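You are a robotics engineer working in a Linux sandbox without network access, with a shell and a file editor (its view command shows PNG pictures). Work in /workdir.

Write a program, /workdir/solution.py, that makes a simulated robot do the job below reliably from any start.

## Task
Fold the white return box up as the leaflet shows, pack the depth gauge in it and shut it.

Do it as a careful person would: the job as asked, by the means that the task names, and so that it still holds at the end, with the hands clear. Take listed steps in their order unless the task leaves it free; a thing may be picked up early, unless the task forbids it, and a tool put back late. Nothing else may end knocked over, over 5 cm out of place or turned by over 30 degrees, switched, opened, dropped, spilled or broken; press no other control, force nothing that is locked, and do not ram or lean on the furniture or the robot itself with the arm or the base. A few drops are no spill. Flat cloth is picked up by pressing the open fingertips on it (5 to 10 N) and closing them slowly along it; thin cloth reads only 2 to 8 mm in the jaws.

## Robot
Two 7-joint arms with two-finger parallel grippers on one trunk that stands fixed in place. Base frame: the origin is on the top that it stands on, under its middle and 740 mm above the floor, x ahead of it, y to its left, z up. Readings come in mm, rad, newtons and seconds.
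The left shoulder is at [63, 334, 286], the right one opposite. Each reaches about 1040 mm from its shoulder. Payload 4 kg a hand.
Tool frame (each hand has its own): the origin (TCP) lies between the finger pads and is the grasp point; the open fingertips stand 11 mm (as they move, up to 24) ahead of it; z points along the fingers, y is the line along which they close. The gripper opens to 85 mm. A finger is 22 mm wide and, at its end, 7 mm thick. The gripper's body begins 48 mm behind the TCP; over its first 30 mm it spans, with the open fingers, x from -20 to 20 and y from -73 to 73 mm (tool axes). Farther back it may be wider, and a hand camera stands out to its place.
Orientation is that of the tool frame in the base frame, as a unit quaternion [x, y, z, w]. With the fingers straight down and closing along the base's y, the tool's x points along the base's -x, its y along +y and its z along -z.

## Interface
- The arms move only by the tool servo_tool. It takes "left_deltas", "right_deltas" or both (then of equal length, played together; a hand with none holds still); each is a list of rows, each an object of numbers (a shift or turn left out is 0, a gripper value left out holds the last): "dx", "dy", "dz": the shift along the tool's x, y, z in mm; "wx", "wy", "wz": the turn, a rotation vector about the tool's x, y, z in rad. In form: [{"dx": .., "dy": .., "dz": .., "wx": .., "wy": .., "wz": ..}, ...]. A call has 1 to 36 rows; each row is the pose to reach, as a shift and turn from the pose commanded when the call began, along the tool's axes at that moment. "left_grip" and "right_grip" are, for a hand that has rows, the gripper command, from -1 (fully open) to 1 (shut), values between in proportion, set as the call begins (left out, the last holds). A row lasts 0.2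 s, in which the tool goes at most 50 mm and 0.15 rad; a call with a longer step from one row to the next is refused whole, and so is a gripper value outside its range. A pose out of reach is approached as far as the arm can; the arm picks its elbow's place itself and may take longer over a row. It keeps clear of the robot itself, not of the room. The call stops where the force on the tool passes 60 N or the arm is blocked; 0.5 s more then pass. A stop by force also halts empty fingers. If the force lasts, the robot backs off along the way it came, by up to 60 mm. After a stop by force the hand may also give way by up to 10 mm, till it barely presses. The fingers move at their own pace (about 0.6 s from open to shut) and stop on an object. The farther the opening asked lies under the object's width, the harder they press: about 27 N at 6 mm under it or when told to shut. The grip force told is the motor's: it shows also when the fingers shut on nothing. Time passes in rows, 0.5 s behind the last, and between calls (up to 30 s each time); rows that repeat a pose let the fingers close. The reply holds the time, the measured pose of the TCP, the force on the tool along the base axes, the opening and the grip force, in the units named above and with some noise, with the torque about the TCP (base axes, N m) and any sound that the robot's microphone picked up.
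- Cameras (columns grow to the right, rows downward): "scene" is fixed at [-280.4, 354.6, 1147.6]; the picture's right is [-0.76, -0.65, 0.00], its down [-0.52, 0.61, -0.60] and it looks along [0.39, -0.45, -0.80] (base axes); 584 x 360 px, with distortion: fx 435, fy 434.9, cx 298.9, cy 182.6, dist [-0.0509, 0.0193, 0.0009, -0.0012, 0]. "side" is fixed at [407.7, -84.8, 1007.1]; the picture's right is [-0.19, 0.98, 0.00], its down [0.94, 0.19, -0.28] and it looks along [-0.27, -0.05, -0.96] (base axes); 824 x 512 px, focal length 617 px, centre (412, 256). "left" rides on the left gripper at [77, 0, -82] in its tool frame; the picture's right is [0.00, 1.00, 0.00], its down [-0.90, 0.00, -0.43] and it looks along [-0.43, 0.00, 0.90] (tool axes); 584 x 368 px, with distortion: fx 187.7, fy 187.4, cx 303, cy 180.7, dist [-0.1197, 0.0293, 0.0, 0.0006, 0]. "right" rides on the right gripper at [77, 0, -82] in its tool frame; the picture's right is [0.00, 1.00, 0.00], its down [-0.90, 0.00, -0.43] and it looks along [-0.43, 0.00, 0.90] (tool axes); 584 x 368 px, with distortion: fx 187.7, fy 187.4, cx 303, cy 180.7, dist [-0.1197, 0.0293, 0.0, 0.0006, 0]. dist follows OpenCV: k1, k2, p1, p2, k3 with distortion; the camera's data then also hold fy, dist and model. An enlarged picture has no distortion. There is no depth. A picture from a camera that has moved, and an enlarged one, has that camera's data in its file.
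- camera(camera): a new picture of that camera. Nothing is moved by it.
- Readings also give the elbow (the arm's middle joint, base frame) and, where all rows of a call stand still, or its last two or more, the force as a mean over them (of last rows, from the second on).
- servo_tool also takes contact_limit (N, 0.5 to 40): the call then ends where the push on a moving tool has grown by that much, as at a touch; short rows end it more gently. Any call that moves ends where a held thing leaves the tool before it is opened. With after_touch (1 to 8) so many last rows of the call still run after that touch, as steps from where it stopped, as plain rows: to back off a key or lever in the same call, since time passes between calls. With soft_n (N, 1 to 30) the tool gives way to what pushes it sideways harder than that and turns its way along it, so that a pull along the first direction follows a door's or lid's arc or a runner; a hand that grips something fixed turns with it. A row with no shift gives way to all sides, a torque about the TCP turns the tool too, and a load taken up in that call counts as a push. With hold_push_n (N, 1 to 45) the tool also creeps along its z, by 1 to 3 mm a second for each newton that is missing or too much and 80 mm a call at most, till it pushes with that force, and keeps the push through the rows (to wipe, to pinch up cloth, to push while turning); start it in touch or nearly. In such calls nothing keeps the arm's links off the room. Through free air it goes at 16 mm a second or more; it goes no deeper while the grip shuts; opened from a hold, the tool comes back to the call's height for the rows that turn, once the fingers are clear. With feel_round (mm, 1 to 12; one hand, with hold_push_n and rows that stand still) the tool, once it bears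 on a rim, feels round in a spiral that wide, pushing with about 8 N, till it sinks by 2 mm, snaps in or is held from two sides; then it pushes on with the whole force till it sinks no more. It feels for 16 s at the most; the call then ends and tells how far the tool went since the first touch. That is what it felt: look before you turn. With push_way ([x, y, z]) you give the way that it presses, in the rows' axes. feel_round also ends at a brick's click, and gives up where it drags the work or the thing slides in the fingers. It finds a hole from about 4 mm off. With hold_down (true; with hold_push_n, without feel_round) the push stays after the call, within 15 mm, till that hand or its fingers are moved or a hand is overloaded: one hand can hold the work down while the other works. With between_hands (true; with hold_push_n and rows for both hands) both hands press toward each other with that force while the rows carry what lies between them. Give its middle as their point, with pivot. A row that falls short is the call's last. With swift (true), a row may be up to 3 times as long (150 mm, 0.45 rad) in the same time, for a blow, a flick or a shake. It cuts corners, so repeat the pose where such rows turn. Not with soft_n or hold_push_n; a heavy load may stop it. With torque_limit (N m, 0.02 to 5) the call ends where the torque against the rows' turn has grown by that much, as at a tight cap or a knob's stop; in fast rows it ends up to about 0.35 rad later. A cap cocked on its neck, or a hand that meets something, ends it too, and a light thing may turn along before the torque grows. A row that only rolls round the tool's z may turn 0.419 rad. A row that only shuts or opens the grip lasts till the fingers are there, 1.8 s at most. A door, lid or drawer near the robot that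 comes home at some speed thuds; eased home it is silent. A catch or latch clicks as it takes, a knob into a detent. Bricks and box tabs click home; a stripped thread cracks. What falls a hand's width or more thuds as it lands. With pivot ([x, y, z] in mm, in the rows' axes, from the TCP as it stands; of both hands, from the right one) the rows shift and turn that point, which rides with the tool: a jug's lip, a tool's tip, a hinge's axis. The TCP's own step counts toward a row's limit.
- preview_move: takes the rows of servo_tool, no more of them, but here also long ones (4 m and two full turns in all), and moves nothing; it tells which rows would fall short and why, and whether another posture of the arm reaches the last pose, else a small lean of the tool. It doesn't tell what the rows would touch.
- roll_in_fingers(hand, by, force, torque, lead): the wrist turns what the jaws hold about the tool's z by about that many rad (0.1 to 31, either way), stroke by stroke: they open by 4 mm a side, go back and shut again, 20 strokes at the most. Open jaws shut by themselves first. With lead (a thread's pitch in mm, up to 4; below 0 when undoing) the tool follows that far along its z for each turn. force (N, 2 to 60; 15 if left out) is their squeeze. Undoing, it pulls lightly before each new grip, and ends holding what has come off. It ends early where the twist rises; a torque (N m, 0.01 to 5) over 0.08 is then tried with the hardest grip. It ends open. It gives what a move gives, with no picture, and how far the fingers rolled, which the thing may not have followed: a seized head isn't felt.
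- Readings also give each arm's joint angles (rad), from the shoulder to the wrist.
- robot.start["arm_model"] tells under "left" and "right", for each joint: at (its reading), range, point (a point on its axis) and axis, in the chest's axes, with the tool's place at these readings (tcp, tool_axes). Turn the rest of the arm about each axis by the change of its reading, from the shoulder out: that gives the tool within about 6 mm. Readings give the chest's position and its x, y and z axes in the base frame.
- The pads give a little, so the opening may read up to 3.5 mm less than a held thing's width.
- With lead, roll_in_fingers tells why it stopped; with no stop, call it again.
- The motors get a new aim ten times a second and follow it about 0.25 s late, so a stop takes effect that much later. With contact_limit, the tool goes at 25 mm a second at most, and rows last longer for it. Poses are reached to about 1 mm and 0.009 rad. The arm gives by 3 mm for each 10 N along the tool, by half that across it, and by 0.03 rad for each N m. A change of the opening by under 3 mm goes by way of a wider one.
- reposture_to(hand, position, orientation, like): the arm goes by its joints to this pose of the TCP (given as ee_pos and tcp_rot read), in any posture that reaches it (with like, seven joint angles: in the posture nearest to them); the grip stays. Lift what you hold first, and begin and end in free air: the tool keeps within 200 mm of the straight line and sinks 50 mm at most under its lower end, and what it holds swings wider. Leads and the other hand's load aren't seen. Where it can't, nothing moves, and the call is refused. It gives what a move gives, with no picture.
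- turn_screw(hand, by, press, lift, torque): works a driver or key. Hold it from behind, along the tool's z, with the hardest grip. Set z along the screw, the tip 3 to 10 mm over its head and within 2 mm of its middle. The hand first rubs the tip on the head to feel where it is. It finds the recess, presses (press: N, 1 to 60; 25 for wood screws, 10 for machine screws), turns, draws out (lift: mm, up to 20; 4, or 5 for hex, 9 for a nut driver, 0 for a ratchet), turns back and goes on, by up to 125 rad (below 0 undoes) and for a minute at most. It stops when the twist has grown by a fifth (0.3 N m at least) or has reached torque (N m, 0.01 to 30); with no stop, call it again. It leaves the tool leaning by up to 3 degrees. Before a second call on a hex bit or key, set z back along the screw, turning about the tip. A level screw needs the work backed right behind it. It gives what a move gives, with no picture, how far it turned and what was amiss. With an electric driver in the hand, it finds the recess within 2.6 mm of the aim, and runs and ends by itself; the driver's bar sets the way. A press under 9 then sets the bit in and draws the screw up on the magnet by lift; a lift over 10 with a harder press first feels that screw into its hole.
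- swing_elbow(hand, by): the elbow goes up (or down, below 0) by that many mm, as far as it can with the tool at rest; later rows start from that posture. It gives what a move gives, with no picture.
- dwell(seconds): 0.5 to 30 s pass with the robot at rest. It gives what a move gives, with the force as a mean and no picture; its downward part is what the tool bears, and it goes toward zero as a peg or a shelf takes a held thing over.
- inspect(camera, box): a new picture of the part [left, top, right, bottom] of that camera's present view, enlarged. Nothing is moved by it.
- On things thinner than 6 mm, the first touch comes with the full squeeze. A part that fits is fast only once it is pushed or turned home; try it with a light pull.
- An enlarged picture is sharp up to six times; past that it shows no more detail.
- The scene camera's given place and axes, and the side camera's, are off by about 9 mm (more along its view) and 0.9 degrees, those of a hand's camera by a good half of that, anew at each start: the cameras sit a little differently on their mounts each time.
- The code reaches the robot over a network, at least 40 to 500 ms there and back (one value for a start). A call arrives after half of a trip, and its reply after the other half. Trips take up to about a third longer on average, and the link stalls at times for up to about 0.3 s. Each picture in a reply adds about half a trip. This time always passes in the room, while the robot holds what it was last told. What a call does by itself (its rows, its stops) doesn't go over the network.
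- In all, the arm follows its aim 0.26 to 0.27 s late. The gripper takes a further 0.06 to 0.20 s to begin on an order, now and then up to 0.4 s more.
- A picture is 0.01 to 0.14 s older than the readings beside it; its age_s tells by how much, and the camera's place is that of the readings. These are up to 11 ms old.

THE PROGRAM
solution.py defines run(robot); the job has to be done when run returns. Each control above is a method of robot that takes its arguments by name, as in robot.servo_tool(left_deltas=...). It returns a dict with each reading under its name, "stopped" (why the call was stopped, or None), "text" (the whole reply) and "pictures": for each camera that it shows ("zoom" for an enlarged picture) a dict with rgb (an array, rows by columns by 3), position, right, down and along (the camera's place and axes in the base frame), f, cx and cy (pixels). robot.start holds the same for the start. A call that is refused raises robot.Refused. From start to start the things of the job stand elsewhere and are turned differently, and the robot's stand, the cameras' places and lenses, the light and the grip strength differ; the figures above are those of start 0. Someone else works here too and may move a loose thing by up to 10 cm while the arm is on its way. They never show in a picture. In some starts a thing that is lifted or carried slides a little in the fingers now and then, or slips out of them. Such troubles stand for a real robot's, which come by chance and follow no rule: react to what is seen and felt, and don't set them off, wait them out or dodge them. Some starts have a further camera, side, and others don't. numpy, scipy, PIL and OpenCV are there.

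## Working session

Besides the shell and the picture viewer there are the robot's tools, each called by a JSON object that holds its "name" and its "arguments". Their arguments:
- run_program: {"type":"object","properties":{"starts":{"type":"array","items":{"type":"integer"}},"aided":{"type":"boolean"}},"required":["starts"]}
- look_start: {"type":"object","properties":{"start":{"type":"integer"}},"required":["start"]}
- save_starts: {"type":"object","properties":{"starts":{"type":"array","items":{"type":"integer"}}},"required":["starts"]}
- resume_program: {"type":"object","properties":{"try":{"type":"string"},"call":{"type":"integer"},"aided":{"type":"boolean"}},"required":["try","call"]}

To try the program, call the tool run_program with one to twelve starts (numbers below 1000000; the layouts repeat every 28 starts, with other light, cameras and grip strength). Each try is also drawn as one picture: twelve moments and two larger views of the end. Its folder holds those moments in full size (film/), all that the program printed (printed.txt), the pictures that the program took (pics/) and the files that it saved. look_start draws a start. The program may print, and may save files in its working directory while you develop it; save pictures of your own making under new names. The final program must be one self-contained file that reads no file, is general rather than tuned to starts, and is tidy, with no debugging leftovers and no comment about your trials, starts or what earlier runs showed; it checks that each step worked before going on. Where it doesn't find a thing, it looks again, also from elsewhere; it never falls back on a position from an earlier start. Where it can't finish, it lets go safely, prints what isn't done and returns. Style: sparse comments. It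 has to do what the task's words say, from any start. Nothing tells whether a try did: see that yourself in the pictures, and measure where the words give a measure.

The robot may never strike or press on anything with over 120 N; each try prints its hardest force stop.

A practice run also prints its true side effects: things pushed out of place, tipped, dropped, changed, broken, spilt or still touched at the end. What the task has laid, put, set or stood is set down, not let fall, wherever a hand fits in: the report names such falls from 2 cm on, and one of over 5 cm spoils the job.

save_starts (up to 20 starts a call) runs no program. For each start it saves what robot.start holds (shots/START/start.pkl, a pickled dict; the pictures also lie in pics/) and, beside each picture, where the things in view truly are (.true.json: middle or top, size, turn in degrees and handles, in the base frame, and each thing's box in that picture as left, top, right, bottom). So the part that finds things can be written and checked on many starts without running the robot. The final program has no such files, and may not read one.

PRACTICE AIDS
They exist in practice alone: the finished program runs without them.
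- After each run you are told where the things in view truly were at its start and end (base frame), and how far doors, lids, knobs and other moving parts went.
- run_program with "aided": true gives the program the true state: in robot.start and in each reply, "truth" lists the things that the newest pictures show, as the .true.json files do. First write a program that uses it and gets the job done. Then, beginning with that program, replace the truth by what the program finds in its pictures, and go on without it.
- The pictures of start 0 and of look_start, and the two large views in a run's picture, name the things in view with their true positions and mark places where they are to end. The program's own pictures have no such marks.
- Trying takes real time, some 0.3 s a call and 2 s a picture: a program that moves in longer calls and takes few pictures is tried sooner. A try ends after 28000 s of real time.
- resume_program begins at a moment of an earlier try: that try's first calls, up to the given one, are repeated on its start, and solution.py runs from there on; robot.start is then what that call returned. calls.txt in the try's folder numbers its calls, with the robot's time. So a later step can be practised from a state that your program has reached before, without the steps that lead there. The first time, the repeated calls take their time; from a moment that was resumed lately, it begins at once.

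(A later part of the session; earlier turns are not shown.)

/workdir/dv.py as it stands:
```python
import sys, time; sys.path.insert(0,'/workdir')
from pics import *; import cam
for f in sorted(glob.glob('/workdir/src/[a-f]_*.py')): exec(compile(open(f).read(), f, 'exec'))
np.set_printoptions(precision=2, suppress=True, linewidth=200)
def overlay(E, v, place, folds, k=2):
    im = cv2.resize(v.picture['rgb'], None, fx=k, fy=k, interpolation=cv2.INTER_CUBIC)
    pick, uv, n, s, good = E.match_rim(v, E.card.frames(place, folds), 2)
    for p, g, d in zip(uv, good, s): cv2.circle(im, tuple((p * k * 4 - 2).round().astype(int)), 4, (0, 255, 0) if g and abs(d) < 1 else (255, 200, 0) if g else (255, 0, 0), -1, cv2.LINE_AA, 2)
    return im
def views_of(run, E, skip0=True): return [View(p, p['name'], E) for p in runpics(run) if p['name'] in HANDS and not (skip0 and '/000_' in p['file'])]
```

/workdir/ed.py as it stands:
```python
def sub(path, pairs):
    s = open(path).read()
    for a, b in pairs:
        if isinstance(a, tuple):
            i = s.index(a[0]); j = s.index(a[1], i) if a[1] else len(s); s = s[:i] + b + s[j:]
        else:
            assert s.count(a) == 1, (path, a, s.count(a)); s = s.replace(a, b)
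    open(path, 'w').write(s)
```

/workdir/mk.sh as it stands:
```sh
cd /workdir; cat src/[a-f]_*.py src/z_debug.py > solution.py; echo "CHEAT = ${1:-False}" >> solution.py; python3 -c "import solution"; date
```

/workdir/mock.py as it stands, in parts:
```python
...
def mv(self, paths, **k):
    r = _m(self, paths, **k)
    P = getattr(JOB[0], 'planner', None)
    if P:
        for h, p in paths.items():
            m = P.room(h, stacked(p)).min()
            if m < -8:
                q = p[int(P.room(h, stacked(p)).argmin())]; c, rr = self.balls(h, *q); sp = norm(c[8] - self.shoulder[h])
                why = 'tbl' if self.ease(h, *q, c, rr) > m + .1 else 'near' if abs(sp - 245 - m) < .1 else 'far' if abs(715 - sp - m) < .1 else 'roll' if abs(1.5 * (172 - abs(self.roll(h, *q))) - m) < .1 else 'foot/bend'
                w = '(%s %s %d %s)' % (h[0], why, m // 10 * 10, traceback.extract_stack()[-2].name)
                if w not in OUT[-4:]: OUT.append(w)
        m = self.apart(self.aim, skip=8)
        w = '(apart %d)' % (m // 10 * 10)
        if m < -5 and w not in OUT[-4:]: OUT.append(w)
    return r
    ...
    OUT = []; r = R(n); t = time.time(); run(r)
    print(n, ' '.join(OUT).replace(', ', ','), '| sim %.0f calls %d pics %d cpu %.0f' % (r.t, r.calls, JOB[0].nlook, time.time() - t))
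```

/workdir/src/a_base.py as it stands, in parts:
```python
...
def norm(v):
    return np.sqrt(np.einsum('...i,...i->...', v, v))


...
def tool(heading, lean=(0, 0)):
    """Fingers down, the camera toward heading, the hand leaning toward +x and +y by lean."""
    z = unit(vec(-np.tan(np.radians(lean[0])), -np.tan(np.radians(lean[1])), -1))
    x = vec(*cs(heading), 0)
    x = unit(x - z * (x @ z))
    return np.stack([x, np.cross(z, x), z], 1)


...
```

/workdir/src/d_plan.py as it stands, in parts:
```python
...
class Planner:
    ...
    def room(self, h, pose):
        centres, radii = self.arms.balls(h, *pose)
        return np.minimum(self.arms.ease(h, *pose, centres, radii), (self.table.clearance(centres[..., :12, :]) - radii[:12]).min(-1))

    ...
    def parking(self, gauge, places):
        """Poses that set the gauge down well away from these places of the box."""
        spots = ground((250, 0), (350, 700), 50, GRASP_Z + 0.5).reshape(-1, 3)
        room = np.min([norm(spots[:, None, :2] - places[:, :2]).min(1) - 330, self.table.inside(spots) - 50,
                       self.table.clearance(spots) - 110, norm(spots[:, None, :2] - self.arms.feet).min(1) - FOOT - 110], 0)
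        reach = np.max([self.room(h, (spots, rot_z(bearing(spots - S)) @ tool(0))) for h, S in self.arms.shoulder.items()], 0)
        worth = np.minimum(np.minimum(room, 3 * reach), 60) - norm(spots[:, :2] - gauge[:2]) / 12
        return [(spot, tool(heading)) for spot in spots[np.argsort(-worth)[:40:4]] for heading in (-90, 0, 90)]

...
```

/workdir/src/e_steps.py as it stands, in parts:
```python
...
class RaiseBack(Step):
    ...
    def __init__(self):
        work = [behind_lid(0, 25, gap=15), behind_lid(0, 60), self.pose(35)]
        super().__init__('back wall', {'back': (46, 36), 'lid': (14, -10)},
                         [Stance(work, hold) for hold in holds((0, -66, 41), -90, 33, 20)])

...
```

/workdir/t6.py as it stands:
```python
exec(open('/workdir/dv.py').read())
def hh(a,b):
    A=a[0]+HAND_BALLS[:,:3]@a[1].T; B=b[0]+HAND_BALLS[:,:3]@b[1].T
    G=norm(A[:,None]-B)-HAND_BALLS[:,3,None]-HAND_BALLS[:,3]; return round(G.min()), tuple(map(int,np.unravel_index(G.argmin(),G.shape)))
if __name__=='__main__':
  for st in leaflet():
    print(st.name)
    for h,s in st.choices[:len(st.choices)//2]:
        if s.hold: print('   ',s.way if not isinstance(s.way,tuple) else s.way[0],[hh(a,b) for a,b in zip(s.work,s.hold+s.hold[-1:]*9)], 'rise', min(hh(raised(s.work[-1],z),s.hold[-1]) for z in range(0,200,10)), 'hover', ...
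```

```bash
cd /workdir; sed -i 's/holds((0, -66, 41), -90, 33, 20)/holds((0, -66, 41), -90, 33, (0, 20, -20))/' src/e_steps.py; sed -i "s/s.way if not isinstance(s.way,tuple) else s.way\[0\],//" t6.py; python3 t6.py | tr -d "\n" | sed 's/\([a-z][a-z]*  *\)  /\n&/g' | cut -c1-420; (OMP_NUM_THREADS=1 python3 mock.py 2 24 > /tmp/a.txt 2>&1 & OMP_NUM_THREADS=1 python3 mock.py 20 0 > /tmp/b.txt 2>&1; wait); echo; cat /tmp/a.txt /tmp/b.txt
```

```text
left 
side    [(78, (5, 5)), (1, (5, 5))] rise (1, (5, 5)) hover (149, (0, 5)) (78, (5, 5))    [(82, (5, 5)), (11, (5, 5))] rise (11, (5, 5)) hover (153, (0, 5)) (82, (5, 5))    [(82, (5, 5)), (11, (5, 5))] rise (11, (5, 5)) hover (153, (0, 5)) (82, (5, 5))right 
side    [(78, (5, 5)), (1, (5, 5))] rise (1, (5, 5)) hover (149, (0, 5)) (78, (5, 5))    [(82, (5, 5)), (11, (5, 5))] rise (11, (5, 5)) hover (153, (0, 5)) (82, (5, 5))    [(82, (5, 5)), (11, (5, 5))] rise (11, (5, 5)) hover (153, (0, 5)) (82, (5, 5))right 
ears    [(80, (5, 5)), (80, (5, 5)), (62, (5, 5)), (62, (5, 5)), (22, (5, 5)), (22, (5, 5))] rise (22, (5, 5)) hover (146, (0, 5)) (80, (5, 5))    [(63, (5, 5)), (101, (5, 5)), (33, (5, 5)), (77, (5, 1)), (-4, (5, 5)), (46, (5, 1))] rise (46, (5, 1)) hover (136, (0, 5)) (63, (5, 5))    [(101, (5, 5)), (63, (5, 5)), (77, (5, 2)), (33, (5, 5)), (46, (5, 2)), (-4, (5, 5))] rise (-4, (5, 5)) hover (156, (2, 5)) (98, (5, 
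ears    [(80, (5, 5)), (80, (5, 5)), (62, (5, 5)), (62, (5, 5)), (22, (5, 5)), (22, (5, 5))] rise (22, (5, 5)) hover (146, (0, 5)) (80, (5, 5))    [(101, (5, 5)), (63, (5, 5)), (77, (5, 1)), (33, (5, 5)), (46, (5, 1)), (-4, (5, 5))] rise (-4, (5, 5)) hover (156, (1, 5)) (98, (5, 1))    [(63, (5, 5)), (101, (5, 5)), (33, (5, 5)), (77, (5, 2)), (-4, (5, 5)), (46, (5, 2))] rise (46, (5, 2)) hover (136, (0, 5)) (63, (5, 
top    [(100, (5, 5)), (18, (5, 5))] rise (18, (5, 5)) hover (171, (0, 5)) (100, (5, 5))    [(103, (5, 5)), (26, (5, 5))] rise (26, (5, 5)) hover (173, (0, 5)) (103, (5, 5))    [(103, (5, 5)), (26, (5, 5))] rise (26, (5, 5)) hover (173, (0, 5)) (103, (5, 5))front 
wall    [(75, (5, 5)), (13, (5, 5))] rise (13, (5, 5)) hover (146, (0, 5)) (75, (5, 5))    [(78, (5, 5)), (23, (5, 5))] rise (23, (5, 5)) hover (150, (0, 5)) (78, (5, 5))    [(78, (5, 5)), (23, (5, 5))] rise (23, (5, 5)) hover (150, (0, 5)) (78, (5, 5))inner 
wall    [(61, (2, 5)), (44, (2, 5)), (28, (2, 0))] rise (8, (2, 5)) hover (90, (0, 5)) (74, (2, 0))    [(64, (2, 5)), (48, (2, 5)), (24, (2, 1))] rise (17, (2, 5)) hover (96, (0, 5)) (71, (2, 1))    [(64, (2, 5)), (48, (2, 5)), (24, (2, 2))] rise (17, (2, 5)) hover (96, (0, 5)) (71, (2, 2))    [(61, (1, 5)), (44, (1, 5)), (28, (1, 0))] rise (8, (1, 5)) hover (90, (0, 5)) (74, (1, 0))    [(64, (1, 5)), (48, (1, 5)), (
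wing    [(52, (5, 5)), (3, (5, 5))] rise (3, (5, 5)) hover (124, (0, 5)) (52, (5, 5))    [(57, (5, 5)), (14, (5, 5))] rise (14, (5, 5)) hover (129, (0, 5)) (57, (5, 5))    [(57, (5, 5)), (14, (5, 5))] rise (14, (5, 5)) hover (129, (0, 5)) (57, (5, 5))crease of the right 
wing    [(52, (5, 5)), (3, (5, 5))] rise (3, (5, 5)) hover (124, (0, 5)) (52, (5, 5))    [(57, (5, 5)), (14, (5, 5))] rise (14, (5, 5)) hover (129, (0, 5)) (57, (5, 5))    [(57, (5, 5)), (14, (5, 5))] rise (14, (5, 5)) hover (129, (0, 5)) (57, (5, 5))crease of the 
flap    [(45, (5, 5)), (-8, (5, 5))] rise (-8, (5, 5)) hover (118, (0, 5)) (45, (5, 5))    [(50, (5, 5)), (5, (5, 5))] rise (5, (5, 5)) hover (123, (0, 5)) (50, (5, 5))    [(50, (5, 5)), (5, (5, 5))] rise (5, (5, 5)) hover (123, (0, 5)) (50, (5, 5))lid off the 
table    [(161, (0, 0)), (57, (1, 5))] rise (57, (1, 5)) hover (176, (0, 5)) (161, (0, 0))    [(160, (0, 0)), (30, (5, 5))] rise (30, (5, 5)) hover (159, (0, 5)) (160, (0, 0))    [(161, (0, 0)), (57, (2, 5))] rise (57, (2, 5)) hover (176, (0, 5)) (161, (0, 0))    [(160, (0, 0)), (30, (5, 5))] rise (30, (5, 5)) hover (159, (0, 5)) (160, (0, 0))back 
wall    [(211, (5, 5)), (143, (5, 5)), (35, (5, 5))] rise (35, (5, 5)) hover (247, (5, 5)) (212, (5, 5))    [(212, (5, 5)), (149, (5, 5)), (50, (5, 5))] rise (50, (5, 5)) hover (251, (5, 5)) (212, (5, 5))    [(212, (5, 5)), (149, (5, 5)), (50, (5, 5))] rise (50, (5, 5)) hover (251, (5, 5)) (212, (5, 5))depth 
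gaugewings    [(115, (1, 2)), (55, (1, 5)), (45, (1, 5)), (44, (1, 5))] rise (23, (1, 5)) hover (150, (1, 5)) (103, (1, 2))    [(115, (2, 1)), (55, (2, 5)), (45, (2, 5)), (44, (2, 5))] rise (23, (2, 5)) hover (150, (2, 5)) (103, (2, 1))flap and 
lid    [(64, (0, 0)), (35, (0, 0)), (33, (0, 0))] rise (33, (0, 0)) hover (69, (0, 5)) (64, (0, 0))    [(64, (0, 0)), (35, (0, 0)), (33, (0, 0))] rise (33, (0, 0)) hover (72, (0, 5)) (63, (0, 0))    [(64, (0, 0)), (35, (0, 0)), (33, (0, 0))] rise (33, (0, 0)) hover (72, (0, 5)) (63, (0, 0))

The box is folded, packed and shut.
2 G[350,500,360] >[300,-20,30] 0r 1l >[460,140,30] 2l 3r (apart -20) 4r 5r 6r 7r 8l 9l 10l 11l 12l G[462,136,390] 13l 14l | sim 706 calls 270 pics 102 cpu 56
left side: the box could not be brought to a good place
left side: the box could not be brought to a good place
left side: the box could not be brought to a good place
left side: the box could not be brought to a good place
left side: the box could not be brought to a good place
left side: the box could not be brought to a good place
Stopped: left side did not work. Not done: left side, right side, right ears, left ears, crease of the top, front wall, inner wall, crease of the left wing, crease of the right wing, crease of the flap, lid off the table, back wall, depth gauge, wings, flap and lid.
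24 G[100,150,360] G[150,200,360] G[150,200,360] G[150,200,360] G[150,200,360] G[150,200,360] G[150,200,360] G[150,200,360] G[150,200,360] G[150,200,360] G[150,200,360] G[150,200,360] G[150,200,360] G[150,200,360] G[150,200,360] G[150,200,360] G[150,200,360] G[150,200,360] G[150,200,360] G[150,200,360] G[150,200,360] G[150,200,360] G[150,200,360] G[150,200,360] G[150,200,360] G[150,200,360] G[150,200,360] G[150,200,360] G[150,200,360] G[150,200,360] G[150,200,360] G[150,200,360] G[150,200,360] G[150,200,360] G[150,200,360] G[150,200,360] G[150,200,360] G[150,200,360] G[150,200,360] G[150,200,360] G[150,200,360] G[150,200,360] G[150,200,360] G[150,200,360] G[150,200,360] G[150,200,360] G[150,200,360] G[150,200,360] G[150,200,360] G[150,200,360] G[150,200,360] G[150,200,360] G[150,200,360] G[150,200,360] G[150,200,360] G[150,200,360] G[150,200,360] G[150,200,360] G[150,200,360] G[150,200,360] G[150,200,360] G[150,200,360] G[150,200,360] G[150,200,360] G[150,200,360] G[150,200,360] G[150,200,360] G[150,200,360] G[150,200,360] G[150,200,360] G[150,200,360] G[150,200,360] G[150,200,360] G[150,200,360] G[150,200,360] G[150,200,360] G[150,200,360] G[150,200,360] G[150,200,360] G[150,200,360] G[150,200,360] G[150,200,360] G[150,200,360] G[150,200,360] G[150,200,360] G[150,200,360] G[150,200,360] G[150,200,360] G[150,200,360] G[150,200,360] G[150,200,360] G[150,200,360] G[150,200,360] G[150,200,360] G[150,200,360] G[150,200,360] | sim 2041 calls 1259 pics 204 cpu 281
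The box is folded, packed and shut.
20 G[600,550,180] >[420,120,40] >[340,40,0] 0l 1l 2l 3l 4r 5r 6r 7r 8l 9l 10l 11l 12l G[340,35,180] >[340,0,-20] 13l 14l | sim 744 calls 280 pics 106 cpu 58
The box is folded, packed and shut.
0 (r far -20 rise) G[350,300,180] (r far -20 travel) >[320,-40,180] 0l 1l 2l (apart -20) (apart -50) 3r 4l 5l 6l 7r 8l 9r 10r 11r 12l G[320,-35,180] >[300,-60,200] 13r 14r | sim 712 calls 271 pics 102 cpu 65
```

```bash
cd /workdir; python3 - <<'E'
from ed import sub
sub('src/d_plan.py', [('''        worth = np.minimum(np.minimum(room, 3 * reach), 60) - norm(spots[:, :2] - gauge[:2]) / 12
        return [(spot, tool(heading)) for spot in spots[np.argsort(-worth)[:40:4]] for heading in (-90, 0, 90)]''',
'''        room = np.minimum(np.minimum(room, 3 * reach), 40)
        spots = sorted(spots[room > room.max() - 20], key=lambda spot: norm(spot[:2] - gauge[:2]))
        return [(spot, tool(heading)) for spot in spots[::1 + len(spots) // 16] for heading in (-90, 0, 90)]''')])
sub('mock.py', [("w = '(apart %d)' % (m // 10 * 10)", "w = '(apart %d %s)' % (m // 10 * 10, [f.name for f in traceback.extract_stack()[:-1] if f.name not in ('go', 'lower')][-1])"), ("print(n, ' '.join(OUT)", "print(n, ' '.join(OUT[:70])")])
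E
(OMP_NUM_THREADS=1 python3 mock.py 24 2 6 7 8 > /tmp/a.txt 2>&1 & OMP_NUM_THREADS=1 python3 mock.py 0 14 15 16 22 > /tmp/b.txt 2>&1; wait); cat /tmp/a.txt /tmp/b.txt | grep -v "^The box is"
```

```text
24 G[300,450,360] >[340,0,20] 0l 1l 2l 3r 4r 5r 6r 7r 8l >[400,60,0] 9l 10l 11l 12l G[400,55,360] 13l 14l | sim 725 calls 272 pics 102 cpu 47
2 G[300,500,360] >[300,-20,30] 0r 1l >[460,140,30] 2l 3r (apart -20 rise) 4r 5r 6r 7r 8l 9l 10l 11l 12l G[462,136,390] 13l 14l | sim 708 calls 271 pics 102 cpu 46
6 G[550,-700,270] (r near -20 go) (r near -30 go) (r near -30 slide) >[320,-360,-90] 0l 1r >[400,-400,-100] 2r >[360,-440,-50] >[400,-420,70] 3r 4r 5r 6r >[240,-440,-20] >[220,-440,-30] 7l 8r 9l >[380,-280,70] 10l 11l 12r G[385,-282,250] 13l 14l | sim 789 calls 300 pics 122 cpu 75
7 (r near -20 pick_gauge) (r near -10 bear) G[400,-700,180] >[280,-260,-100] >[300,-280,-100] >[320,-340,-100] 0l 1r >[400,-360,-90] 2r >[400,-420,40] >[460,-400,70] 3r 4r 5r 6r 7r 8l >[380,-280,70] 9l 10l 11l 12r G[385,-282,250] 13l 14l | sim 781 calls 301 pics 122 cpu 68
8 G[300,-250,270] 0r 1l 2l G[300,450,360] >[260,-120,40] >[360,-280,130] 3r >[360,-380,0] 4r 5r 6r >[280,-360,-10] 7l 8r 9l >[380,-260,80] 10l 11l 12r (l tbl -40 bear) (l tbl -30 bear) G[385,-261,260] 13l 14l | sim 798 calls 308 pics 116 cpu 91
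0 G[-100,150,90] >[320,-40,180] 0l 1l 2l (apart -20 act) (apart -50 rise) 3r 4l 5l 6l 7r 8l 9r 10r 11r 12l G[320,-35,180] >[300,-60,200] 13r 14r | sim 731 calls 273 pics 102 cpu 45
14 G[250,200,90] (r tbl -20 travel) (r near -30 go) (r near -40 go) (r near -30 slide) >[320,-360,140] 0r 1l >[400,-420,260] 2r >[400,-420,130] 3r >[380,-460,0] 4r 5r 6r >[280,-460,-30] 7l 8r >[360,-400,-90] >[340,-320,-130] 9r 10r 11r 12r (l near -20 pick_gauge) (l far -30 rise) G[336,-317,50] (l far -30 travel) >[360,-420,-100] >[340,-440,-90] 13r >[380,-400,-120] 14r | sim 867 calls 325 pics 134 cpu 93
15 0l (apart -10 press) (apart -20 press) >[140,-160,-80] >[180,-120,-10] 1r (r near -40 bear) (r near -50 bear) G[50,-600,-90] >[180,80,-10] >[180,100,-20] >[160,120,-40] 2l >[140,140,-170] >[180,100,-190] 3l >[160,-40,-210] 4r 5r 6r >[180,0,-180] 7r 8l >[100,160,-150] 9l >[180,220,-20] 10l >[140,160,-100] 11r 12r (r near -30 bear) (r foot/bend -40 bear) G[135,161,80] (apart -20 slide) (apart -40 slide) (apart -10 rise) >[160,180,-140] 13r >[120,140,-120] 14l | sim 993 calls 373 pics 150 cpu 76
16 >[320,400,40] >[300,380,50] 0r 1l 2l >[340,480,-80] 3l >[300,500,-120] >[300,480,-170] 4l 5l 6l 7l >[240,480,-140] 8r >[340,460,-70] >[320,340,-40] 9l 10l 11l 12l (r far -40 rise) G[317,336,-40] (r far -40 travel) >[360,420,-70] >[320,460,-90] 13l >[360,400,-60] 14l | sim 815 calls 310 pics 136 cpu 93
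22 0l (r foot/bend -90 travel) G[200,-550,180] >[200,20,280] >[200,120,330] 1l 2l >[200,-100,220] 3r >[180,-100,290] 4l 5l 6l >[100,-160,310] 7l 8r 9r >[180,-220,220] 10r >[200,-20,310] 11r 12l (apart -50 bear) (apart -60 bear) (apart -60 set_down) (apart -10 rise) G[196,-23,-50] 13l 14r | sim 824 calls 313 pics 122 cpu 66
```

```bash
cd /workdir; bash mk.sh False
```

```text
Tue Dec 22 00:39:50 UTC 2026
```

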